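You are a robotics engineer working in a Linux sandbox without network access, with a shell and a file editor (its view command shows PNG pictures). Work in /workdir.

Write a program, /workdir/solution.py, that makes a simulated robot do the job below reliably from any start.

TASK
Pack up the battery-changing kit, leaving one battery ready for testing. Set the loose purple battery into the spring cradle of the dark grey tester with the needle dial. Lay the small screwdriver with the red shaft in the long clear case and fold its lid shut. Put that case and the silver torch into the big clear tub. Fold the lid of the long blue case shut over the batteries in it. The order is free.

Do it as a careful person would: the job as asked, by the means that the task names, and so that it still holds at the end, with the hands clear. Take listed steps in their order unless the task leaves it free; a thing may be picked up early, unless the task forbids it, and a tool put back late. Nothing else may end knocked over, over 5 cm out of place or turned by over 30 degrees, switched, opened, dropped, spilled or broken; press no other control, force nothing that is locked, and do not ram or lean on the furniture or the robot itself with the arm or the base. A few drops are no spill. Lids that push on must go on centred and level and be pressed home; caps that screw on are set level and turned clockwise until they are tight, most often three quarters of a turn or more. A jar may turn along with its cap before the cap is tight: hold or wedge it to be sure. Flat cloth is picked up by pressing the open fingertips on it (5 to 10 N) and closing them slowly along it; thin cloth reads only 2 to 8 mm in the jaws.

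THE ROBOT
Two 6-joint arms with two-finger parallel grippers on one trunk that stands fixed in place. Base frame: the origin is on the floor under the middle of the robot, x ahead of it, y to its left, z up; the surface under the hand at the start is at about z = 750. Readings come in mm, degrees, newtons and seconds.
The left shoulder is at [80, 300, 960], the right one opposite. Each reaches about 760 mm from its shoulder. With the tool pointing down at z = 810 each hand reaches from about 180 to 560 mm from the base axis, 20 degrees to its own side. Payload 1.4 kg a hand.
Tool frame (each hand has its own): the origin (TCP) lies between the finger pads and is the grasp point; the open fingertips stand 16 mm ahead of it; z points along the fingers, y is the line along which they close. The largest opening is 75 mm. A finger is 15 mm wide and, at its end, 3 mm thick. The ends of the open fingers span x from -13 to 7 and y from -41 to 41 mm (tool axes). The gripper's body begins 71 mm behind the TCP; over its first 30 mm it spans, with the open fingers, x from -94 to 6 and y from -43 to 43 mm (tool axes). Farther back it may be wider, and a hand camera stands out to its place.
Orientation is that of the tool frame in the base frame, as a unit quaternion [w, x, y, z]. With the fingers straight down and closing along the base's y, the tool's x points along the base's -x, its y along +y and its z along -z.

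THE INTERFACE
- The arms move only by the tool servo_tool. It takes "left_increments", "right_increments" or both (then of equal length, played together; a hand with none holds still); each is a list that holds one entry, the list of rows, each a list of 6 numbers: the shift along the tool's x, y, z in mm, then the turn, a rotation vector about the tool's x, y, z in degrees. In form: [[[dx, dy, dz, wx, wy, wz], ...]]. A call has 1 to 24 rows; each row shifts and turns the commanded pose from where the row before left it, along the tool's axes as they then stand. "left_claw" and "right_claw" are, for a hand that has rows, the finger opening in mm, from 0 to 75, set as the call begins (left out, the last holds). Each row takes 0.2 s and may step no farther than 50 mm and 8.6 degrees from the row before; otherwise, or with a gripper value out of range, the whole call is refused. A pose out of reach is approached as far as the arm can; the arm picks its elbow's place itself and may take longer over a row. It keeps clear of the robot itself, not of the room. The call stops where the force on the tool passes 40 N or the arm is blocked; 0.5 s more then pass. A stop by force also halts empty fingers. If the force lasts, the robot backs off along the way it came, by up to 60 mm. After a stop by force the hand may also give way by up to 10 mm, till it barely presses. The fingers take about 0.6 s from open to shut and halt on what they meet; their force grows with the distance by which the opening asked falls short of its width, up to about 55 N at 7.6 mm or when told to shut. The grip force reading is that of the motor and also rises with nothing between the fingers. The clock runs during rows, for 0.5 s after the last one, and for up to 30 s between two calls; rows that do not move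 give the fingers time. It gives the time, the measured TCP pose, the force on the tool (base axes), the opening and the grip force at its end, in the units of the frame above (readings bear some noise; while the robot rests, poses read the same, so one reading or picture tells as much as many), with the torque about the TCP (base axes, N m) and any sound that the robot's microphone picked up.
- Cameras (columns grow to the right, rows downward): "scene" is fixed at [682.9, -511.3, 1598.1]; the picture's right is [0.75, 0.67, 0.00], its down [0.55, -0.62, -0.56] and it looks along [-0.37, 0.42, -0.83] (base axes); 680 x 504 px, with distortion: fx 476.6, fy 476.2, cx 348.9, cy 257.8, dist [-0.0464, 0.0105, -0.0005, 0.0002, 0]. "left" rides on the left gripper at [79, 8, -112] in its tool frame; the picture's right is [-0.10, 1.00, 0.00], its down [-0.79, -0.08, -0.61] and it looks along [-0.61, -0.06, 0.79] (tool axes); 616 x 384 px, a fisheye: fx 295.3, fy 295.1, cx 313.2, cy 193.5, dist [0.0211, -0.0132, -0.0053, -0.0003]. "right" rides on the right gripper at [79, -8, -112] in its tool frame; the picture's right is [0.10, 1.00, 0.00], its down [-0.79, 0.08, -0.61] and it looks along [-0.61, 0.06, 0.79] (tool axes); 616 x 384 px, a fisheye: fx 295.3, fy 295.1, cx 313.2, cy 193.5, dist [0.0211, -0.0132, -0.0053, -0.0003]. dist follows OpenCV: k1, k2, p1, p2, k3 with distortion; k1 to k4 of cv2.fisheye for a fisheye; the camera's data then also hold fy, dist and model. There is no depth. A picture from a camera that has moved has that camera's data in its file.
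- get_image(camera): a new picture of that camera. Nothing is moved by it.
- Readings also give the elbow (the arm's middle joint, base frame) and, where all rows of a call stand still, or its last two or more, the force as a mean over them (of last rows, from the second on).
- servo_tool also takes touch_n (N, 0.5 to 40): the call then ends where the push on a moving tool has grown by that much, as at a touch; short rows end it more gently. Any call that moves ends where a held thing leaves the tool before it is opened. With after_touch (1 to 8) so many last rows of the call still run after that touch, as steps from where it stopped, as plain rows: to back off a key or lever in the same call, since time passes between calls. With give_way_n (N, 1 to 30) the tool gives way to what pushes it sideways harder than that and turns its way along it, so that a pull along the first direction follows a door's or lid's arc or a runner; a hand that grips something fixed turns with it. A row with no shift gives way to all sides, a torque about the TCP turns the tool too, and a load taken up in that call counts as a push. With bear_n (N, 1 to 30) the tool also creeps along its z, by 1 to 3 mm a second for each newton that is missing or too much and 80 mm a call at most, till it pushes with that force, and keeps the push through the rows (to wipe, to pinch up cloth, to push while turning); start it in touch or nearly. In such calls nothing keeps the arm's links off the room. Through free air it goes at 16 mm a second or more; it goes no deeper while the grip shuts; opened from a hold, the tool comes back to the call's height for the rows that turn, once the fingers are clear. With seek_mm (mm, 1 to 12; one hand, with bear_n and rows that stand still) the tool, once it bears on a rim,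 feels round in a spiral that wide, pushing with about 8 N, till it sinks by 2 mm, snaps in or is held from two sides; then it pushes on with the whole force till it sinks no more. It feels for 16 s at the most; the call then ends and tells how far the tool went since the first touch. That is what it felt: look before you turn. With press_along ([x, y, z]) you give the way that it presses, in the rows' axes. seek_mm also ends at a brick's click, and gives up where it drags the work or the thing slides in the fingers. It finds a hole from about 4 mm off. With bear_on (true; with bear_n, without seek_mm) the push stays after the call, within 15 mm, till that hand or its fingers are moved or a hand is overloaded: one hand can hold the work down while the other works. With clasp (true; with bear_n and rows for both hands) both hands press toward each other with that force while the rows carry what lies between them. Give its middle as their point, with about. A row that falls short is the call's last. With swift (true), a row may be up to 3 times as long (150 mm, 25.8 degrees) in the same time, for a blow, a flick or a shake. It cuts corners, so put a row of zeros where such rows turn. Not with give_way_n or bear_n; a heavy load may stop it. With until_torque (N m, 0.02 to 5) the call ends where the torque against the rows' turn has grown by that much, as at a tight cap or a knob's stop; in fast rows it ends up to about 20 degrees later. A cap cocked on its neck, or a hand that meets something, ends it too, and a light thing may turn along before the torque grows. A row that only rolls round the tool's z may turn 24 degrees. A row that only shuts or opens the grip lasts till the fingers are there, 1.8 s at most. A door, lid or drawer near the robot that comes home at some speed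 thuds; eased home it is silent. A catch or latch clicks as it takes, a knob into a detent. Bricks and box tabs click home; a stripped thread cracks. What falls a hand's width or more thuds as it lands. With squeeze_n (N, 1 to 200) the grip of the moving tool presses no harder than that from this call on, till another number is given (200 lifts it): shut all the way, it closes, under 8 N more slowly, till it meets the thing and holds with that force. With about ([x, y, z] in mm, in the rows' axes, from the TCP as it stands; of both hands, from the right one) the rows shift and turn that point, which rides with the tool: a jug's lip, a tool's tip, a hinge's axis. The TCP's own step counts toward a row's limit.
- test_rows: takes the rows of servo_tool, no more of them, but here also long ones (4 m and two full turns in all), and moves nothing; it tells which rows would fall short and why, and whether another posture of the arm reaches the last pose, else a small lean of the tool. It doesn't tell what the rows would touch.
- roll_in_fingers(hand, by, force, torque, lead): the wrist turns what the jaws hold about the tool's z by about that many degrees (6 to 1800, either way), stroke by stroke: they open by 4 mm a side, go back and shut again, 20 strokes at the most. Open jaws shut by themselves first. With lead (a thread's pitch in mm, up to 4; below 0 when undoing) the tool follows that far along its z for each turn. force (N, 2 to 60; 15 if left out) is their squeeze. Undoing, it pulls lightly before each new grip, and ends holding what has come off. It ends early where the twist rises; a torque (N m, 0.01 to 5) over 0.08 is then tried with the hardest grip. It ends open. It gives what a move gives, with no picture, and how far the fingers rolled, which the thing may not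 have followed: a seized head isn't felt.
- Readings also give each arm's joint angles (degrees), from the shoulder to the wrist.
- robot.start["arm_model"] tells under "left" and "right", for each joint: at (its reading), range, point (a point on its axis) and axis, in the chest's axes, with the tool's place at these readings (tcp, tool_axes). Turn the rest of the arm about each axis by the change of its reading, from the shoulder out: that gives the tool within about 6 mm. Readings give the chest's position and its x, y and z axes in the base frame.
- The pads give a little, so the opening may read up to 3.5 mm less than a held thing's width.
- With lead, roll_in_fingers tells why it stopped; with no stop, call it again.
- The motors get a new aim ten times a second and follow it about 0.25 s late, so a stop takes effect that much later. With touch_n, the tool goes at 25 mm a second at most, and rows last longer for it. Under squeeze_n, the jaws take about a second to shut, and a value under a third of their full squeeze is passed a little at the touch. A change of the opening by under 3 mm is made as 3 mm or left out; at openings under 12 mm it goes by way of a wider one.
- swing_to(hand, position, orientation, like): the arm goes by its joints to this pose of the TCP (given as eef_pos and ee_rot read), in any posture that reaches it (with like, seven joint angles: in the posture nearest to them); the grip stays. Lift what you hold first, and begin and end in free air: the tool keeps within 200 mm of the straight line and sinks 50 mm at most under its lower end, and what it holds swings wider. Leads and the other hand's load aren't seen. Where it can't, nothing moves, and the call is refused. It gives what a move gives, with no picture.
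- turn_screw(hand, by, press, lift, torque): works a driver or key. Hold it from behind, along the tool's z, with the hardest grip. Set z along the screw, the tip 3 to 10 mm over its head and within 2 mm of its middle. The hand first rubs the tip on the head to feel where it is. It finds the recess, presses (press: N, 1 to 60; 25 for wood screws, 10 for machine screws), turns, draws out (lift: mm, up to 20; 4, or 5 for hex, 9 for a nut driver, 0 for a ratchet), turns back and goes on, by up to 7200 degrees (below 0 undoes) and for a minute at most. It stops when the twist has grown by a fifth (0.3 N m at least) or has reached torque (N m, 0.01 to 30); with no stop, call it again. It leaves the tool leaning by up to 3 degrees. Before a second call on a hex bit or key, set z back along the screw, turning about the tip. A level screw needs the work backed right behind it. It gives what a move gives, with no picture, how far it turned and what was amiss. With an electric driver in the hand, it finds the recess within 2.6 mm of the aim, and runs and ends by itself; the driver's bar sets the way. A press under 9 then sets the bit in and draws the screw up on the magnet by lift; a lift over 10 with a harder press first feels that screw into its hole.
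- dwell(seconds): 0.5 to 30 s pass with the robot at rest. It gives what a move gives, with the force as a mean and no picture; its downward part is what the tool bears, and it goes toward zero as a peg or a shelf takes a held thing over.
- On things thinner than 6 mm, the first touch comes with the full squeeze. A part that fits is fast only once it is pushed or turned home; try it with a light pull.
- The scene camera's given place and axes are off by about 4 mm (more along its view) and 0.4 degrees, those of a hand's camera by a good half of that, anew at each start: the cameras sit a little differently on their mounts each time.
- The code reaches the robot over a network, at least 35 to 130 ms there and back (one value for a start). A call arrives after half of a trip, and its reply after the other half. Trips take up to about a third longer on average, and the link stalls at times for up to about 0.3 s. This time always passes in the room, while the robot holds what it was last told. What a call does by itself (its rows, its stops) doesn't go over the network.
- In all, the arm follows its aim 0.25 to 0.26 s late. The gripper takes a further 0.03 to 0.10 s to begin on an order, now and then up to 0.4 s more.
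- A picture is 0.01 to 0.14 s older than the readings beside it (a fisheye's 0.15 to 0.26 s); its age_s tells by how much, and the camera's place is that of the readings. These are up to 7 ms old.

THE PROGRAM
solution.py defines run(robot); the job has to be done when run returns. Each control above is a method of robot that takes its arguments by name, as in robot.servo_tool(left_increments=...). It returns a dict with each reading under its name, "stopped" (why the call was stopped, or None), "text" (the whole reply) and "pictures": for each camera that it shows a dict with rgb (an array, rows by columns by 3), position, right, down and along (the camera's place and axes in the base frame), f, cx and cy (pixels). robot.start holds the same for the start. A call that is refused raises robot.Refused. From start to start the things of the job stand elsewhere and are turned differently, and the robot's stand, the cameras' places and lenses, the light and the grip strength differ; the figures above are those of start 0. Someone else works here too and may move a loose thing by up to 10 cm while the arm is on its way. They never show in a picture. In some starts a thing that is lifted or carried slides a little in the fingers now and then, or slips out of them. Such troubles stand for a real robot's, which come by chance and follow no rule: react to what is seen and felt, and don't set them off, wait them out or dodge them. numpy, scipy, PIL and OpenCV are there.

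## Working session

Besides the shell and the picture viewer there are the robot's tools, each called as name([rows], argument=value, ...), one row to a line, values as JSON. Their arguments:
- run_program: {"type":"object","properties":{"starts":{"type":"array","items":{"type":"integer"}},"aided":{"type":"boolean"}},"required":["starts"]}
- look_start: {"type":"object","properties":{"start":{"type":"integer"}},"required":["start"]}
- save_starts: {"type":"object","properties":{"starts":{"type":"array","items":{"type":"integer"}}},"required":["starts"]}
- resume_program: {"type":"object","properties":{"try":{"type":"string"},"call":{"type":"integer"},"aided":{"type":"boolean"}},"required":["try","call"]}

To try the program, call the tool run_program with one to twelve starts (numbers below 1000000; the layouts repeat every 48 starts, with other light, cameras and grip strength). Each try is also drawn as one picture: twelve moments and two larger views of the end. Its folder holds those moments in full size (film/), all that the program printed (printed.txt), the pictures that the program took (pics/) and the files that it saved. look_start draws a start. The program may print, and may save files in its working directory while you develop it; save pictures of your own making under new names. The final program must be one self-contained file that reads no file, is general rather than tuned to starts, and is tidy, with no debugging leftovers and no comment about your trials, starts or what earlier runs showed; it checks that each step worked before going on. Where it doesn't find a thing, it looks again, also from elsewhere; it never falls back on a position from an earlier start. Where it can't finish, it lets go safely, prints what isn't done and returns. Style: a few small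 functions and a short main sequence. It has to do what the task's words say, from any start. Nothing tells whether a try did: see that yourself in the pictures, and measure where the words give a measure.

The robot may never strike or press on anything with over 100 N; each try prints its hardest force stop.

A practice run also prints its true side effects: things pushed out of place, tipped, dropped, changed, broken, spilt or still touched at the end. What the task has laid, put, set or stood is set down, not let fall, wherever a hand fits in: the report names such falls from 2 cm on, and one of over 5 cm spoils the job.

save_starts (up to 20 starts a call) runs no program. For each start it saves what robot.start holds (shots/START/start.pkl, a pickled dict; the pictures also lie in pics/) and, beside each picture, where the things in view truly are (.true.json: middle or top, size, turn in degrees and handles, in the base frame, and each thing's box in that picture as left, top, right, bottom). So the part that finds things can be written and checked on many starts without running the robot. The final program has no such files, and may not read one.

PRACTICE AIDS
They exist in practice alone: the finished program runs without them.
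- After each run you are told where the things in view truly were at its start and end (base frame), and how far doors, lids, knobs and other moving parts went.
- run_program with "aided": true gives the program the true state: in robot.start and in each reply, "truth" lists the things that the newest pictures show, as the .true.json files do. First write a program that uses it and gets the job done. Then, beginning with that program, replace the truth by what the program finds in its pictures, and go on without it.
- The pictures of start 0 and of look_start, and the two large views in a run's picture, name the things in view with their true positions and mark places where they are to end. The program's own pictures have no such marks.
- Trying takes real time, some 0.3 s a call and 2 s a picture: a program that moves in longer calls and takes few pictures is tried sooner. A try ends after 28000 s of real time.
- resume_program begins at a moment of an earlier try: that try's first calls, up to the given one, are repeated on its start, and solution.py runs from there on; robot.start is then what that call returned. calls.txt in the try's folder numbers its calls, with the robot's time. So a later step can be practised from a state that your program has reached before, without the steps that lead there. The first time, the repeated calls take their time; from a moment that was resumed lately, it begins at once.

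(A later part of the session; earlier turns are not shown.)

```bash
cd /workdir && cat src/g_arm.py src/h_bench.py
```

```text
# ---------------------------------------------------------------- moving an arm

class Arm:
    """Moves one hand to true poses, making up for the friction in its soft joints."""
    FRICTION = np.array([0.36, 0.65, 0.3, 0.22, 0.38, 0.3])     # degrees that a joint trails its aim

    def __init__(self, robot, side):
        self.robot, self.side, self.chain = robot, side, Chain(robot.start, side)
        self.motors, self.adrift = self.chain.home, False
        self.note(robot.start)
        self.aim = self.motors = self.reading
        self.way_out = [shift(40 * Z) @ self.pose]
        self.take(None)

    def take(self, thing, hold=None):
        self.held, self.hold, self.load = thing, hold, thing.as_load(hold) if thing else np.zeros((0, 4))

    def inward(self, pose):
        """The level direction from a pose to the arm's foot."""
        return unit((self.chain.points[0] - pose[:3, 3]) * [1, 1, 0])

    def note(self, reply):
        w, *xyz = reply[f"{self.side}_ee_rot"]
        pose = frame(Rotation.from_quat([*xyz, w]).as_matrix().T, reply[f"{self.side}_eef_pos"])
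        self.read(pose, np.array(reply[f"{self.side}_joint angles"])[self.chain.used])
        self.gap, self.reply = reply[f"{self.side}_finger_gap"], reply

    def read(self, pose, seed):
        """Takes in a reading of the tool's pose; the joints follow their readings only beyond their play."""
        self.reading = self.chain.inverse(pose, seed)[0]
        self.motors = np.clip(self.motors, self.reading - self.chain.PLAY, self.reading + self.chain.PLAY)

    @property
    def links(self):
        return self.motors + self.chain.sag(self.motors)

    @property
    def pose(self):
        return self.chain.true_pose(self.links, self.chain.errors)

    def body(self):
        """The arm, its hand and its load as balls in the base frame."""
        joints = self.chain.forward(self.motors)[1]
        links = np.linspace(joints[:-1], joints[1:], 10).reshape(-1, 3)
        return np.vstack([balls(links, 55), placed(self.pose, np.vstack([hand_shape(int(self.gap)), self.load]))])

    def rows(self, start, end):
        step = inv(self.chain.forward(start)[0]) @ self.chain.forward(end)[0]
        if norm(step[:3, 3]) < 49 and norm(angles(step)) < 8.5:
            return [np.r_[step[:3, 3], angles(step)].tolist()]
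        return self.rows(start, (start + end) / 2) + self.rows((start + end) / 2, end)

    def send(self, aims, claw=None, **options):
        rows = [row for start, end in zip([self.aim, *aims], aims) for row in self.rows(start, end)]
        if claw is not None:
            options[f"{self.side}_claw"] = float(claw)
        for aim in aims:
            self.motors = np.clip(self.motors, aim - self.FRICTION - 0.2, aim + self.FRICTION + 0.2)
        for first in range(0, len(rows), 24):
            self.note(self.robot.servo_tool(**{f"{self.side}_increments": [rows[first:first + 24]]}, **options))
            hitch = self.reply["stopped"] or ("out of reach" in self.reply["text"] and "a pose is out of reach")
            if hitch:
                break
        self.aim, self.adrift = (self.reading, True) if hitch else (aims[-1], self.adrift)
        self.check_load()
        if hitch and "left the tool" in hitch:
            self.send(aims[np.argmin(norm(np.subtract(aims, self.reading), axis=1)):])
        elif hitch:
            raise Trouble(f"the {self.side} arm stopped: {hitch}")

    def check_load(self):
        if self.held and self.gap < self.held.grasp.width / 2:
            thing = self.held
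            thing.lay(self.pose @ self.hold, TABLE)
            thing.known = False
            self.take(None)
            raise Trouble(f"the {thing.name} slipped out of the fingers")

    def drive(self, targets, rest=0, forces=None, **options):
        """Takes the motors through the targets, aiming ahead of them by their friction and by the force to bear with at each."""
        lag, aims = np.clip(self.aim - self.motors, -self.FRICTION - 0.6, self.FRICTION + 0.6), []
        for start, end, force in zip([self.motors, *targets], targets, forces or itertools.repeat(0 * Z)):
            lag = np.clip(lag + 4 * (end - start), np.minimum(lag, -self.FRICTION), np.maximum(lag, self.FRICTION))
            aims.append(end + lag + self.chain.strain(end, force))
        self.send(aims + aims[-1:] * rest, **options)

    def follow(self, poses, **options):
        targets = [self.motors]
        for pose in poses:
            targets.append(self.chain.motors_for(pose, targets[-1])[0])
        self.drive(targets[1:], **options)

    def slide(self, goal, pace=20, **options):
        """Goes straight to a pose; pace is the length of a row."""
        self.follow(between(self.pose, goal, pace), **options)
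        if norm(difference(goal, self.pose)[:3]) > 12:
            raise Trouble(f"something is in the way of the {self.side} hand")

    def settle(self, goal, tolerance=1.5, tries=4):
        """Corrects what is left of the way to a pose, and gives how far off the hand has stayed."""
        for _ in range(tries):
            miss = difference(goal, self.pose)
            if norm(miss[:3]) < tolerance and norm(miss[3:]) < 1.5:
                break
            self.follow([goal])
        return norm(difference(goal, self.pose)[:3])

    def press(self, pose, force):
        """Goes to a pose and bears there with a force; gives how far above the pose the hand has stayed."""
        motors = self.chain.motors_for(pose, self.motors)[0]
        strain = self.chain.strain(motors, force)
        end = motors + strain + np.clip(strain, -self.FRICTION, self.FRICTION)
        self.send([self.aim + share * (end - self.aim) for share in (0.35, 0.7, 1, 1, 1)])
        return self.pose[2, 3] - pose[2, 3]

    def relax(self):
        """Stops pushing on whatever the hand touches."""
        self.send([self.motors] * 2)

    def swing(self, end, **options):
        """Goes through free air to the motors' angles, lifting the shoulder on the way if the hand would dip."""
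        self.withdraw()
        if self.adrift:
            self.anchor()
        shape = np.vstack([hand_shape(75), self.load])

        def path(shares, lift):
            return self.motors + np.outer(shares, end - self.motors) - np.outer(np.sin(np.pi * shares), [0, lift, 0, 0, 0, 0])

        for lift in range(0, 30, 3):
            poses = [self.chain.true_pose(q + self.chain.sag(q), self.chain.errors) for q in path(np.linspace(0, 1, 11), lift)]
            heights = [lowest(pose, shape) for pose in poses]
            if min(heights) > min(FREE_AIR, heights[0], heights[-1]) - 5:
                break
        steps = np.array([difference(*pair) for pair in zip(poses, poses[1:])])
        count = int(10 * max(norm(steps[:, :3], axis=1).max() / 42, norm(steps[:, 3:], axis=1).max() / 8)) + 1
        paces = np.cumsum([0.4] + [1] * count + [0.4])
        self.drive(path(paces / paces[-1], lift), rest=2, **options)
        if abs(end - self.motors).max() > 6:
            raise Trouble(f"the {self.side} arm fell short of a pose")

    def anchor(self):
        """Gives the arm a known aim again, which a stop takes away."""
        self.aim, self.adrift = self.reading, False
        self.note(self.robot.swing_to(hand=self.side, position=self.reply[f"{self.side}_eef_pos"],
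                                      orientation=self.reply[f"{self.side}_ee_rot"],
                                      like=self.reply[f"{self.side}_joint angles"]))

    def withdraw(self, **options):
        """Goes back up to free air the way it came down."""
        if self.way_out:
            stations = [self.pose] + self.way_out
            self.way_out = stations[-1:]
            self.follow([pose for leg, pace in zip(zip(stations, stations[1:]), (12, 25, 25)) for pose in between(*leg, pace)], **options)
            self.way_out = []

    def set_jaws(self, opening, **options):
        self.send([self.aim], claw=opening, **options)
# ---------------------------------------------------------------- the bench: both arms and the things

class Grasp(NamedTuple):
    """How a thing is taken across its length."""
    stations: tuple     # where along it
    height: float       # of the gripped line above its underside
    depth: float        # how far ahead of the TCP that line lies
    width: float
    opening: float      # of the jaws as they come down round it
    release: float      # of the jaws as they let it go
    rolls: tuple        # how far the hand may lean sideways as it picks
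    keep_off: float = 0  # how far the fingers stay from its middle


class Thing:
    """A thing of the job; sure is the agreement from which a sighting of it counts."""

    def __init__(self, name, kind, sure, grasp=None):
        self.name, self.kind, self.sure, self.grasp = name, kind, sure, grasp
        self.pose, self.known, self.contents = None, False, []

    def move_to(self, pose):
        for thing in self.contents:
            thing.move_to(pose @ inv(self.pose) @ thing.pose)
        self.pose = pose

    def lay(self, line, base):
        """Notes that it lies on a floor of the given height, under the line along which it was held."""
        self.move_to(shift([*line[:2, 3], base]) @ turn(heading(line[:3, 0]) * Z))

    def find(self, views, area=None, margin=0.0, freedoms=FLAT):
        """Looks for it within the area, or else round its last place, and tells whether it was seen."""
        base, hints = (TABLE, []) if self.pose is None else (self.pose[2, 3], [self.pose])
        reach = 115 + np.ptp(self.kind.bulk[:, 0]) / 2
        area = area or (self.pose[:2, 3] - reach, self.pose[:2, 3] + reach)
        sighting = search(self.kind, views, area, base, hints, freedoms)
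        if sighting.agreement < self.sure + margin:
            return False
        self.move_to(sighting.pose)
        self.known = True
        return True

    def points(self):
        return apply(self.pose, self.kind.bulk)

    def as_load(self, hold):
        """Its shape in the frame of the tool that holds it."""
        corners = np.vstack([part[0] for part in self.kind.parts])
        return balls(apply(hold @ shift(-self.grasp.height * Z), np.vstack([corners[::3], self.kind.bulk[::13]])))


class Bench:
    LOOKOUTS = np.array([           # joint angles from which either hand overlooks its half of the table
        (8, 5, 105, 84, 90, 0), (48, 22, 84, 80, 80, 25), (25, 36, 64, 72, 100, -15),
        (3, 24, 86, 52, 90, -65), (-20, 16, 94, 78, 84, 5)])
    PARKED = np.array([-68, 21, 90, 68, 90, 0])

    def __init__(self, robot):
        self.robot, self.arms = robot, [Arm(robot, side) for side in ("left", "right")]
        self.screwdriver = Thing("screwdriver", SCREWDRIVER, 0.65, Grasp((-15, -40), 6.5, 11, 13, 28, 23, (0, 10, 20)))
        self.torch = Thing("torch", TORCH, 0.4, Grasp((-20, -45, 5), 17, 3, 30, 46, 38, (0, 12, 24)))
        self.battery = Thing("battery", BATTERY, 0.6, Grasp((-15, -10, 0, 12), 7, 12.5, 14, 25, 19, (0, 10, 20, 30)))
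        self.clear_case = Thing("clear case", CLEAR_OPEN, 0.5, Grasp((26, -26, 38, -38), 14, 8, 68, 75, 75, (0, 6, 12), 18))
        self.blue_case = Thing("blue case", BLUE_OPEN, 0.5)
        self.tester = Thing("tester", TESTER, 0.55)
        self.tub = Thing("tub", TUB, 0.55)
        self.things = [value for value in vars(self).values() if isinstance(value, Thing)]
        self.calibration = self.area = self.at_work = None
        self.tub_pulled = np.zeros(3)

    def survey(self):
        """Shows the table to both hands' cameras, calibrates the arms on these pictures and finds the things."""
        views = []
        for arm in self.arms[::-1]:
            own = [View(self.robot.start["pictures"][arm.side], arm.chain, arm.links)]
            for lookout in self.LOOKOUTS:
                arm.swing(lookout)
                own.append(self.picture(arm))
            arm.swing(self.PARKED)
            find_fingertips(arm.chain, own)
            views += own
        views.append(self.picture())
        self.calibration = Calibration([arm.chain for arm in self.arms], views)
        self.area = work_area(views)
        for thing in self.things:
            thing.find(views, self.area)

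    def use(self, arm):
        """Gets the other arm out of the way."""
        if self.at_work not in (arm, None):
            self.at_work.swing(self.PARKED)
        self.at_work = arm

    def picture(self, arm=None):
        camera = arm.side if arm else "scene"
        picture = self.robot.get_image(camera=camera)["pictures"][camera]
        if not arm:
            return View(picture)
        arm.read(camera_pose(picture) @ inv(arm.chain.mount), arm.motors)
        return View(picture, arm.chain, arm.links, arm.gap)

    def look(self, arm):
        """A view from a hand's camera, which also serves to keep the calibration up to date."""
        view = self.picture(arm)
        self.calibration.add(view)
        if arm.held:
            view.hide(placed(arm.pose @ arm.hold @ shift(-arm.held.grasp.height * Z), balls(arm.held.kind.bulk, 4)))
        return view

    def overlook(self):
        """A view from the scene camera."""
        view = self.picture()
        view.pose = self.calibration.survey[-1].pose
        for arm in self.arms:
            view.hide(arm.body())
        return view

    def locate(self, *things):
        """Looks again, from more and more places, for those of the things whose place is not known."""
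        for thing in things:
            if not thing.known and not self.seek(thing):
                raise Trouble(f"the {thing.name} is nowhere to be seen")

    def seek(self, thing):
        last_place = np.array([400, 1, TABLE]) if thing.pose is None else thing.pose[:3, 3]
        views = []
        for arm in [arm for arm in self.arms if arm.held] or sorted(self.arms, key=lambda arm: norm(arm.chain.points[0] - last_place)):
            self.use(arm)
            for lookout in sorted(self.LOOKOUTS, key=lambda q: norm(arm.chain.forward(q)[0][:3, 3] - last_place)):
                arm.swing(lookout, claw=None if arm.held else 75)
                views += [self.look(arm)]
                if len(views) > 1 and thing.find(views + [self.overlook()], self.area, margin=0.15):
                    return True
        return thing.find(views + [self.overlook()], self.area)

    def confirm(self, thing, views):
        """Checks that a thing is still about where it was, and gives the small correction of its pose."""
        before = thing.pose
        thing.known = thing.find(views)
        if not thing.known:
            raise Trouble(f"the {thing.name} is not to be seen where it was")
        if norm(thing.points() - apply(before, thing.kind.bulk), axis=1).max() > 15:
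            raise Trouble(f"the {thing.name} has been moved")
        return thing.pose @ inv(before)

    def mind_others(self, views, *own):
        """Makes sure that none of the other things on the table has been moved, maybe into the way."""
        for thing in self.things:
            if thing.known and thing not in own and thing.pose[2, 3] < TABLE + 1:
                before, agreement = thing.pose, fit_outline(thing.kind, thing.pose, views).agreement
                if agreement < thing.sure and thing.find(views, margin=max(0.1, agreement + 0.25 - thing.sure)):
                    if norm(difference(thing.pose, before)[:3]) > 15:
                        raise Trouble(f"the {thing.name} has been moved")
                    thing.move_to(before)

    def room(self, *without):
        return Room([thing.points() for thing in self.things if thing.known and thing not in without])
```

```bash
cd /workdir && cat src/i_carry.py
```

```text
# ---------------------------------------------------------------- planning to pick and place

BUDGET = 45
VIA_TABLE = Route(9)        # stands for laying a thing down somewhere else first


class Plan(NamedTuple):
    """A hold is the pose, in the tool's frame, of the line along which a thing is gripped."""
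    cost: float
    arm: Arm
    hold: np.ndarray
    route: Route


class Detour(NamedTuple):
    cost: float
    plan: Plan
    pose: np.ndarray


class Spots(NamedTuple):
    """Where a thing may be laid: (cost, pose) pairs, the height of the floor there, and the room round it.

    sequel is a pose that the thing is to be brought to from there, rolls are the (cost, angle)
    pairs by which the hand has to lean sideways, and it has to grip behind the station.
    """
    poses: list
    floor: float
    room: Room
    sequel: np.ndarray = None
    rolls: tuple = ()
    station: float = np.inf


def both_ways(values):
    return np.unique([sign * value for value in values for sign in (1, -1)])


def holds(grasp):
    """The ways to hold a thing, as (cost, hold) pairs."""
    for x, flip, pitch in itertools.product(grasp.stations, (0, 180), both_ways((0, 11, 22, 32, 42))):
        hold = shift(grasp.depth * Z) @ inv(shift(x * X) @ turn(pitch * Y) @ turn(flip * Z) @ DOWN)
        covered = apply(inv(hold), [[5, 0, 16], [6, 0, 0], [-5, 0, 16], [-20, 0, 1]])[:, 0]
        if not grasp.keep_off or min(covered * np.sign(x)) > grasp.keep_off:
            yield abs(abs(x) - abs(grasp.stations[0])) / 20 + (pitch / 20) ** 2, hold


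def tools_at(thing, poses, hold, rolls):
    """The tool's poses with the held thing at each of the poses and the hand leaning sideways by each roll."""
    leans = np.array([shift(thing.grasp.height * Z) @ turn(roll * X) @ inv(hold) for roll in rolls])
    return (np.array(poses)[:, None] @ leans).reshape(-1, 4, 4)


def pick_route(arm, thing, pose, hold, room, budget):
    rolls = both_ways(thing.grasp.rolls)
    wanted = tools_at(thing, [pose], hold, rolls)
    goals = raised(wanted, hand_shape(thing.grasp.width + 2), pose[2, 3] + 1)
    shallow = (goals - wanted)[:, 2, 3] / abs(apply(inv(hold), [[5, 0, 16], [-5, 0, 16]])[:, 2].min())
    costs = np.where(shallow < 0.65, 5 * (rolls / rolls.max()) ** 2 + 12 * shallow ** 2, np.inf)
    return best_route(arm.chain, costs, goals, hand_shape(thing.grasp.opening), room, budget)


def place_route(arm, thing, hold, spots, budget):
    if apply(inv(hold), thing.grasp.depth * Z)[0] > spots.station:
        return None
    hand, load = hand_shape(thing.grasp.release), thing.as_load(hold)
    ease, most = (25, 43) if max(thing.grasp.rolls) > 15 else (13, 27)
    leans = spots.rolls or [((roll / ease) ** 2, roll) for roll in (0, 10, 19, 27, 35, 43) if roll <= most]
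    roll_costs, rolls = zip(*{(cost, sign * roll) for cost, roll in leans for sign in (1, -1)})
    costs, poses = zip(*spots.poses)
    costs = np.add.outer(costs, roll_costs).ravel()
    goals = raised(tools_at(thing, poses, hold, rolls), np.vstack([hand, load]), spots.floor)
    if spots.sequel is not None:
        ends = tools_at(thing, [spots.sequel], hold, rolls)
        costs = costs + np.where(arm.chain.may_reach(shift(-8 * arm.inward(ends[0])) @ ends),
                                 spots.room.crowding(ends, hand[hand[:, 2] < -5]), np.inf)
    brushing = load + 0.1 * (load.mean(0) - load)
    return best_route(arm.chain, costs, goals, np.vstack([hand, brushing]), spots.room, budget)


def plan_carry(bench, thing, spots, budget=BUDGET, detour=VIA_TABLE):
    """The best arm, hold and way to pick a thing up so that it can be laid on one of the spots."""
    room = bench.room(thing)

    def rate(option, budget):
        arm, hold = option
        pick = pick_route(arm, thing, thing.pose, hold, room, budget) or detour
        place = pick and place_route(arm, thing, hold, spots, budget - pick.cost)
        return place and Plan(pick.cost + place.cost, arm, hold, pick)

    return cheapest([(cost, (arm, hold)) for arm in bench.arms for cost, hold in holds(thing.grasp)], rate, budget)


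def plan_pick(bench, thing, pose, room):
    """The best arm, hold and way to get the jaws round a thing at a pose."""
    def rate(option, budget):
        route = pick_route(option[0], thing, pose, option[1], room, budget)
        return route and Plan(route.cost, *option, route)

    plan = cheapest([(2 * cost, (arm, hold)) for arm in bench.arms for cost, hold in holds(thing.grasp)], rate, 2 * BUDGET)
    if not plan:
        raise Trouble(f"neither hand reaches the {thing.name}")
    return plan


def table_spots(bench, thing, arm, hold):
    """For each way that a thing may point, the nearest free places on the table where an arm can have it with a hold."""
    room, (edge, _), shape, spots = bench.room(thing), bench.area[0], balls(thing.kind.bulk[::7], 10), []
    for yaw in range(0, 360, 20):
        poses = np.array([flat_pose(*where) for where in lattice(edge + np.arange(60, 400, 40), np.arange(-400, 410, 40), [yaw])])
        costs = room.crowding(poses, shape) + [norm(difference(pose, thing.pose) / [150, 150, 150, 90, 90, 90]) for pose in poses]
        costs[~arm.chain.may_reach(shift(-25 * arm.inward(thing.pose)) @ tools_at(thing, poses, hold, [0]))] = np.inf
        spots += [(costs[i], poses[i]) for i in np.argsort(costs)[:8]]
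    return Spots(spots, TABLE, room)


def plan_detour(bench, thing, plan):
    """A plan to lay a thing where the plan's arm can take it with the plan's hold, and that spot."""
    spots = table_spots(bench, thing, plan.arm, plan.hold)

    def rate(pose, budget):
        pick = pick_route(plan.arm, thing, pose, plan.hold, spots.room, budget)
        first = pick and plan_carry(bench, thing, spots._replace(poses=[(0, pose)]), budget - pick.cost, None)
        return first and Detour(first.cost + pick.cost, first, pose)

    return cheapest(spots.poses, rate, BUDGET)


# ---------------------------------------------------------------- picking and placing

def approach(bench, arm, thing, route, close_look=True, claw=None):
    """Goes down a route till just short of its goal, looking at the thing that it leads to; gives the corrected goal."""
    bench.use(arm)
    arm.swing(arm.chain.motors_for(route.top)[0], claw=None if arm.held else 75)
    views = [bench.look(arm), bench.overlook()]
    bench.mind_others(views, thing, arm.held)
    change = bench.confirm(thing, views if thing is bench.tub else views[:1]) if thing else np.eye(4)
    if claw is not None:
        arm.set_jaws(claw)
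    arm.way_out = [route.top]
    arm.slide(change @ route.near, rest=2)
    if close_look:
        change = bench.confirm(thing, [bench.look(arm), views[0]]) @ change
    arm.way_out = [change @ route.near, route.top]
    arm.settle(change @ route.near, tolerance=2)
    return change @ route.goal


def pick(bench, thing, plan):
    arm, grasp = plan.arm, thing.grasp
    goal = approach(bench, arm, thing, plan.route, claw=grasp.opening)
    arm.slide(goal, pace=8)
    if arm.settle(goal) > 5:
        raise Trouble(f"the jaws do not get round the {thing.name}")
    arm.set_jaws(0, squeeze_n=30)
    if not grasp.width - 5 < arm.gap < grasp.width + 3:
        arm.set_jaws(grasp.opening)
        thing.known = False
        raise Trouble(f"the jaws missed the {thing.name}")
    line = inv(arm.pose) @ thing.pose @ shift(grasp.height * Z)
    along, across = unit(line[:3, 0] * [1, 0, 1]), np.sign(line[1, 1]) * Y
    arm.take(thing, frame([along, across, np.cross(along, across)], line[:3, 3] * [1, 0, 1]))
    arm.way_out = [shift(20 * Z) @ arm.pose] + arm.way_out[1:]


def let_go(arm, base):
    """Opens the jaws as far as there is room for them, and notes where the thing now lies."""
    thing, line = arm.held, arm.pose @ arm.hold
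    arm.take(None)
    thing.lay(line, base)
    arm.relax()
    arm.set_jaws(thing.grasp.release)
    if arm.gap < thing.grasp.release - 2:
        arm.set_jaws(arm.gap)


def put_down(bench, arm, spots, target=None, close_look=False):
    thing = arm.held
    route = place_route(arm, thing, arm.hold, spots, np.inf)
    if not route:
        raise Trouble(f"there is no way to lay the {thing.name} down as it is held")
    goal = approach(bench, arm, target, route, close_look)
    arm.slide(goal, pace=8)
    arm.settle(goal, tolerance=2, tries=2)
    let_go(arm, spots.floor)
    arm.withdraw(rest=2)
    thing.known = thing.find([bench.look(arm)], margin=-0.15)
    if not thing.known:
        raise Trouble(f"the {thing.name} is not to be seen where it was laid")


def put_back(bench):
    """Lays whatever is in a hand back on the table."""
    for arm in bench.arms:
        if arm.held:
            put_down(bench, arm, table_spots(bench, arm.held, arm, arm.hold))


def take_up(bench, thing, spots):
    """Gets a thing into a hand that can lay it on one of the spots, and gives that hand's arm."""
    for arm in bench.arms:
        if arm.held is thing and place_route(arm, thing, arm.hold, spots, np.inf):
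            return arm
    put_back(bench)
    bench.locate(thing)
    plan = plan_carry(bench, thing, spots)
    if plan and plan.route.goal is None:
        detour = plan_detour(bench, thing, plan)
        if detour:
            pick(bench, thing, detour.plan)
            put_down(bench, detour.plan.arm, Spots([(0, detour.pose)], TABLE, bench.room(thing)))
        plan = plan_carry(bench, thing, spots, detour=None)
    if not plan:
        raise Trouble(f"neither hand can take the {thing.name} to its place")
    pick(bench, thing, plan)
    return plan.arm
```

```bash
cd /workdir && cat src/j_steps.py src/k_main.py
```

```text
# ---------------------------------------------------------------- the steps of the job

CASE_FLOOR, TUB_FLOOR, CRADLE_FLOOR = TABLE + 4, TABLE + 7, TABLE + 10
PLATE, SEAT = 25, 17        # in the tester's frame: the x of the plus contact and the z of a seated battery's axis
TILT = 18                   # of the battery as its plus end goes in


def either_end(pose):
    return [pose, pose @ turn(180 * Z)]


def stow_screwdriver(bench):
    screwdriver, case = bench.screwdriver, bench.clear_case
    bench.locate(case, screwdriver)
    spots = Spots([(cost, pose) for cost, y in ((0, -8), (0.7, -14)) for pose in either_end(case.pose @ shift([0, y, 4]))],
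                  CASE_FLOOR, bench.room(screwdriver))
    put_down(bench, take_up(bench, screwdriver, spots), spots, case, close_look=True)
    if np.any(abs(apply(inv(case.pose), screwdriver.points())[:, :2]) > [106, 34]):
        raise Trouble("the screwdriver does not lie in the clear case")
    bench.things.remove(screwdriver)


class Stroke(NamedTuple):
    """A route to behind an open lid, and the poses that lead from there down onto the shut lid."""
    cost: float
    arm: Arm
    route: Route
    arc: np.ndarray


def plan_stroke(bench, case, size):
    _, width, height = size
    tips = np.array([apply(case.pose @ hinge(width, height, angle), [0, 13 - width / 2, height + 10])
                     for angle in np.linspace(120, 0, 13)])
    hand, room, others = hand_shape(0), bench.room(), bench.room(case)

    def rate(option, budget):
        arm, yaw, lean = option
        bearing = heading(tips[6] - arm.chain.points[0])
        arc = np.array([shift(tip) for tip in tips - tips[6]]) @ leaning(arm.chain, tips[6], bearing + yaw, lean) @ shift(-15 * Z)
        if any(arm.chain.reaches(pose) is None for pose in arc[::4]):
            return None
        cost = others.crowding(arc, hand).max()
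        route = route_to(arm.chain, arc[0], hand, room, budget - cost)
        return route and Stroke(cost + route.cost, arm, route, arc)

    return cheapest([((lean / 15) ** 2 + abs(yaw) / 100, (arm, yaw, lean)) for arm in bench.arms
                     for yaw in both_ways((0, 35, 70, 100)) for lean in (0, 10, 20, 30, 40)], rate, BUDGET)


def shut_lid(bench, case, size, shut):
    bench.locate(case)
    stroke = plan_stroke(bench, case, size)
    if not stroke:
        raise Trouble(f"neither hand can get behind the lid of the {case.name}")
    arm = stroke.arm
    arc = approach(bench, arm, case, stroke.route, close_look=False, claw=0) @ inv(stroke.arc[0]) @ stroke.arc
    arm.slide(arc[0], pace=12)
    arm.way_out = [raised(arc[-1], hand_shape(0), FREE_AIR)]
    arm.follow(arc[1:])
    latched = "click" in arm.reply["text"] or any(
        arm.press(shift(-4 * Z) @ arc[-1], -force * Z) < 1 or "click" in arm.reply["text"] for force in (4, 8, 12))
    arm.way_out = [shift(30 * Z) @ arc[-1], stroke.route.top]
    arm.withdraw(rest=2)
    arm.set_jaws(75)
    views = [bench.look(arm), bench.overlook()]
    case.kind = max(case.kind, shut, key=lambda kind: fit_outline(kind, case.pose, views).agreement)
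    case.known = case.find(views[:1])
    if case.kind is not shut or not latched:
        raise Trouble(f"the lid of the {case.name} is not shut")


def shut_clear_case(bench):
    shut_lid(bench, bench.clear_case, CLEAR_SIZE, CLEAR_SHUT)


def shut_blue_case(bench):
    shut_lid(bench, bench.blue_case, BLUE_SIZE, BLUE_SHUT)


RIM = Grasp((0,), 108, 0, 14, 40, 40, (0, 6, 12))


def drag_tub(bench, move):
    """Slides the tub over the table by its rim."""
    tub, rim, before = bench.tub, Thing("tub", TUB, 0, RIM), bench.tub.pose
    put_back(bench)
    side = min((tub.pose @ turn(angle * Z) for angle in range(0, 360, 90)), key=lambda side: side[0, 1])
    plan = plan_pick(bench, rim, side @ shift([0, 109, 0]) @ turn(-10 * X), bench.room())
    arm, goal = plan.arm, approach(bench, plan.arm, tub, plan.route, close_look=False, claw=RIM.opening)
    arm.slide(goal, pace=8)
    arm.settle(goal)
    arm.set_jaws(0, squeeze_n=15)
    arm.way_out = [shift(move) @ pose for pose in arm.way_out]
    try:
        arm.slide(shift(move) @ goal, pace=6, rest=2)
    finally:
        arm.relax()
        arm.set_jaws(RIM.opening)
        tub.move_to(arm.pose @ inv(goal) @ tub.pose)
        bench.tub_pulled += difference(tub.pose, before)[:3] * [1, 1, 0]
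        tub.lay(tub.pose, TABLE)
        tub.known = False
    bench.locate(tub)


def reach_tub(bench, plan):
    """Gives the outcome of plan(), having pulled the tub nearer if there was none."""
    tub, here, outcome = bench.tub, bench.tub.pose, plan()
    room, shape = bench.room(tub, *tub.contents), balls(tub.kind.bulk, 4)
    arm = min(bench.arms, key=lambda arm: norm(arm.chain.points[0] - here[:3, 3]))
    for length, angle in itertools.product((30, 55, 80, 105), (0, 25, -25, 50, -50)):
        move = apply(turn(angle * Z), length * arm.inward(here))
        if not outcome and room.clearance(between(here, shift(move) @ here, 15), shape).min() > 0:
            tub.move_to(shift(0.8 * move) @ here)
            helps = plan()
            tub.move_to(here)
            if helps:
                drag_tub(bench, move)
                outcome = plan()
                break
    if not outcome:
        raise Trouble("neither hand reaches into the tub")
    return outcome


def return_tub(bench):
    if norm(bench.tub_pulled) > 25:
        drag_tub(bench, -bench.tub_pulled)


def case_spots(bench, side):
    poses = [(cost, pose) for cost, y in ((0, -12), (1.5, -24)) for pose in either_end(bench.tub.pose @ turn(side * Z) @ shift([0, y, 7]))]
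    return Spots(poses, TUB_FLOOR, bench.room(bench.clear_case))


def torch_spots(bench, case_pose):
    """Places on the tub's floor beside a case that has the given pose."""
    case, tub = bench.clear_case, bench.tub
    side = min(range(0, 360, 90), key=lambda side: apply(inv(tub.pose @ turn(side * Z)), case_pose[:3, 3])[1])
    poses = [(abs(x) / 30, pose) for x in (-14, 0, 14) for y in (44, 54, 64)
             for pose in either_end(tub.pose @ turn(side * Z) @ shift([x, y, 7]))]
    others = [thing.points() for thing in bench.things if thing not in (case, bench.torch) and thing.known]
    return Spots(poses, TUB_FLOOR, Room(others + [apply(case_pose, case.kind.bulk)]))


class Side(NamedTuple):
    cost: float
    angle: float


def stow_case(bench):
    def rate(side, budget):
        spots = case_spots(bench, side)
        first = plan_carry(bench, bench.clear_case, spots, budget)
        second = first and plan_carry(bench, bench.torch, torch_spots(bench, spots.poses[0][1]), budget - first.cost)
        return second and Side(first.cost + second.cost, side)

    bench.locate(bench.tub, bench.clear_case, bench.torch)
    side = reach_tub(bench, lambda: cheapest([(0, 90), (0, 270), (3, 0), (3, 180)], rate, 1.4 * BUDGET))
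    spots = case_spots(bench, side.angle)
    put_down(bench, take_up(bench, bench.clear_case, spots), spots, bench.tub)
    bench.tub.contents.append(bench.clear_case)


def stow_torch(bench):
    bench.locate(bench.tub, bench.torch)
    reach_tub(bench, lambda: plan_carry(bench, bench.torch, torch_spots(bench, bench.clear_case.pose)))
    spots = torch_spots(bench, bench.clear_case.pose)
    put_down(bench, take_up(bench, bench.torch, spots), spots, bench.tub)
    bench.tub.contents.append(bench.torch)


def in_cradle(tester, x, z, tilt, y=0.0):
    """The battery's pose with the middle of its plus end at x, y and z and its minus end raised by tilt."""
    return tester.pose @ shift([x, y, z]) @ turn(tilt * Y) @ shift([-25, 0, -7])


def off_seat(bench):
    """How far the battery's minus and plus ends are from their seats, along the tester's axes."""
    ends = apply(inv(bench.tester.pose) @ bench.battery.pose, [[-25, 0, 7], [25, 0, 7]])
    return ends - [[PLATE - 50, 0, SEAT], [PLATE, 0, SEAT]]


def between_contacts(bench):
    return np.all(abs(off_seat(bench)) < [[4, 5, 12], [4, 5, 7]])


def meet_plate(bench, arm, grip):
    """Slides the battery along the cradle till its plus end meets the plate."""
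    for lift in (2, 3.5, 2, 5):
        arm.slide(in_cradle(bench.tester, PLATE + 2, SEAT + lift, TILT) @ grip, pace=3, rest=2)
        bench.confirm(bench.tester, [bench.look(arm)])
        plus_end = apply(inv(bench.tester.pose) @ arm.pose @ inv(grip), [25, 0, 7])
        if plus_end[0] > PLATE - 1.5:
            return plus_end
    raise Trouble("the battery does not get to the plate")


def insert_battery(bench):
    """Sets the battery's plus end against the cradle's plate and levels it, which pushes the spring back."""
    battery, tester = bench.battery, bench.tester
    entry = PLATE - 6, SEAT + 3, TILT
    spots = Spots([(0, in_cradle(tester, *entry))], CRADLE_FLOOR, bench.room(battery),
                  in_cradle(tester, PLATE + 6, SEAT + 2, 3), ((0, 42), (2, 36)), station=-6)
    arm = take_up(bench, battery, spots)
    goal = approach(bench, arm, tester, place_route(arm, battery, arm.hold, spots, np.inf))
    grip = inv(in_cradle(tester, *entry)) @ goal
    arm.slide(shift(7 * Z) @ goal, pace=8)
    arm.settle(shift(7 * Z) @ goal)
    arm.slide(goal, pace=3)
    arm.settle(goal, tolerance=2, tries=2)
    meet_plate(bench, arm, grip)
    push = apply(tester.pose, [0.15, 0.15 * np.sign(goal[:3, 2] @ tester.pose[:3, 1]), -1]) - tester.pose[:3, 3]
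    arm.follow([in_cradle(tester, PLATE + 1, SEAT, tilt) @ grip for tilt in (TILT, TILT, 16, 14, 12, 10, 8, 7)],
               forces=[force * push for force in (1, 2, 3, 4, 5, 6, 6, 6)], rest=2)
    let_go(arm, CRADLE_FLOOR + 2)
    arm.way_out[0] = shift(32 * unit(Z - arm.pose[:3, 2])) @ arm.pose
    arm.withdraw()


def free_battery(bench):
    """Takes a battery that lies askew out of the cradle, minus end first so that the spring lets go of it."""
    battery = bench.battery
    plan = plan_pick(bench, battery, battery.pose, bench.room(battery))
    pick(bench, battery, plan)
    arm, pivot = plan.arm, battery.pose @ shift([25, 0, 7])
    arm.follow([pivot @ turn(tilt * Y) @ inv(pivot) @ arm.pose for tilt in (0, 5, 10, 15, 20)], forces=5 * [-4 * Z])
    arm.relax()
    arm.way_out[0] = shift(20 * Z) @ arm.pose
    put_back(bench)


ASTRIDE = Grasp((0,), 7, 21, 9, 9, 9, (0, 10, 19, 27, 35, 43))


def plan_press(bench):
    """The best arm and route to bring the fingertips astride the battery in its seat."""
    seat = in_cradle(bench.tester, PLATE, SEAT, 0)
    return plan_pick(bench, Thing("cradle", BATTERY, 0, ASTRIDE), seat, bench.room(bench.battery))


def inspect_cradle(bench):
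    """Finds the battery in pictures from two sides, which tell its height too."""
    plan, views = plan_press(bench), []
    arm, top = plan.arm, plan.route.top
    bench.use(arm)
    for distance in (130, 0):
        arm.swing(arm.chain.motors_for(shift(distance * arm.inward(top)) @ top)[0], claw=75)
        views.append(bench.look(arm))
    bench.tester.known = bench.tester.find(views)
    bench.battery.known = bench.battery.find(views, freedoms=LOOSE)
    if not (bench.tester.known and bench.battery.known):
        raise Trouble("the battery is not to be seen in the tester")


def press_battery(bench):
    """Presses the battery down with the fingertips astride it, nearer to its higher end."""
    plan, tester = plan_press(bench), bench.tester
    arm = plan.arm
    minus, plus = off_seat(bench)
    _, y, z = (minus + plus) / 2
    goal = approach(bench, arm, tester, plan.route, claw=ASTRIDE.opening)
    along, across = tester.pose[:3, 0], tester.pose[:3, 1]
    goal = shift(np.clip(1.5 * (plus[2] - minus[2]), -10, 10) * along + np.clip(y, -1.5, 1.5) * across) @ goal
    fingers = unit(goal[:3, 2] - along * (along @ goal[:3, 2]))
    astride = shift((y - np.clip(y, -1.5, 1.5)) * across + z * Z) @ goal
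    arm.slide(shift(-10 * fingers) @ astride, pace=8)
    arm.settle(shift(-10 * fingers) @ astride)
    arm.slide(astride, pace=4)
    arm.press(goal, 8 * unit(fingers - Z))
    arm.relax()
    arm.way_out[0] = shift(-32 * fingers) @ arm.pose
    arm.withdraw()


def load_battery(bench):
    battery, tester = bench.battery, bench.tester
    bench.locate(tester, battery)
    if not between_contacts(bench):
        if np.all(abs(off_seat(bench)) < 15):
            free_battery(bench)
        insert_battery(bench)
    for presses in range(4):
        inspect_cradle(bench)
        if not between_contacts(bench):
            break
        if off_seat(bench)[:, 2].mean() < (2.3 if presses else 1.5):
            return
        press_battery(bench)
    raise Trouble("the battery does not sit in the cradle")
# ---------------------------------------------------------------- the job

JOB = {     # each step with its words and the step that it has to wait for
    shut_blue_case: ("shut the blue case", None),
    stow_screwdriver: ("lay the screwdriver in the clear case", None),
    shut_clear_case: ("shut the clear case", stow_screwdriver),
    load_battery: ("set the battery into the tester", None),
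    stow_case: ("put the clear case into the tub", shut_clear_case),
    stow_torch: ("put the torch into the tub", None),
    return_tub: ("push the tub back to its place", None),
}


def attempt(bench, step, tries=4):
    """Takes a step, beginning it anew after trouble, and tells whether it got done."""
    for _ in range(tries):
        try:
            bench.locate(bench.tub)
            step(bench)
            return True
        except (Trouble, bench.robot.Refused) as trouble:
            print(f"{step.__name__}: {trouble}")
    return False


def run(robot):
    bench, done = Bench(robot), {None}
    bench.survey()
    for step in 2 * list(JOB):
        if step not in done and JOB[step][1] in done:
            if attempt(bench, step):
                done.add(step)
            else:
                attempt(bench, put_back)
    bench.use(None)
    for step in JOB:
        if step not in done:
            print("Not done:", JOB[step][0])
```

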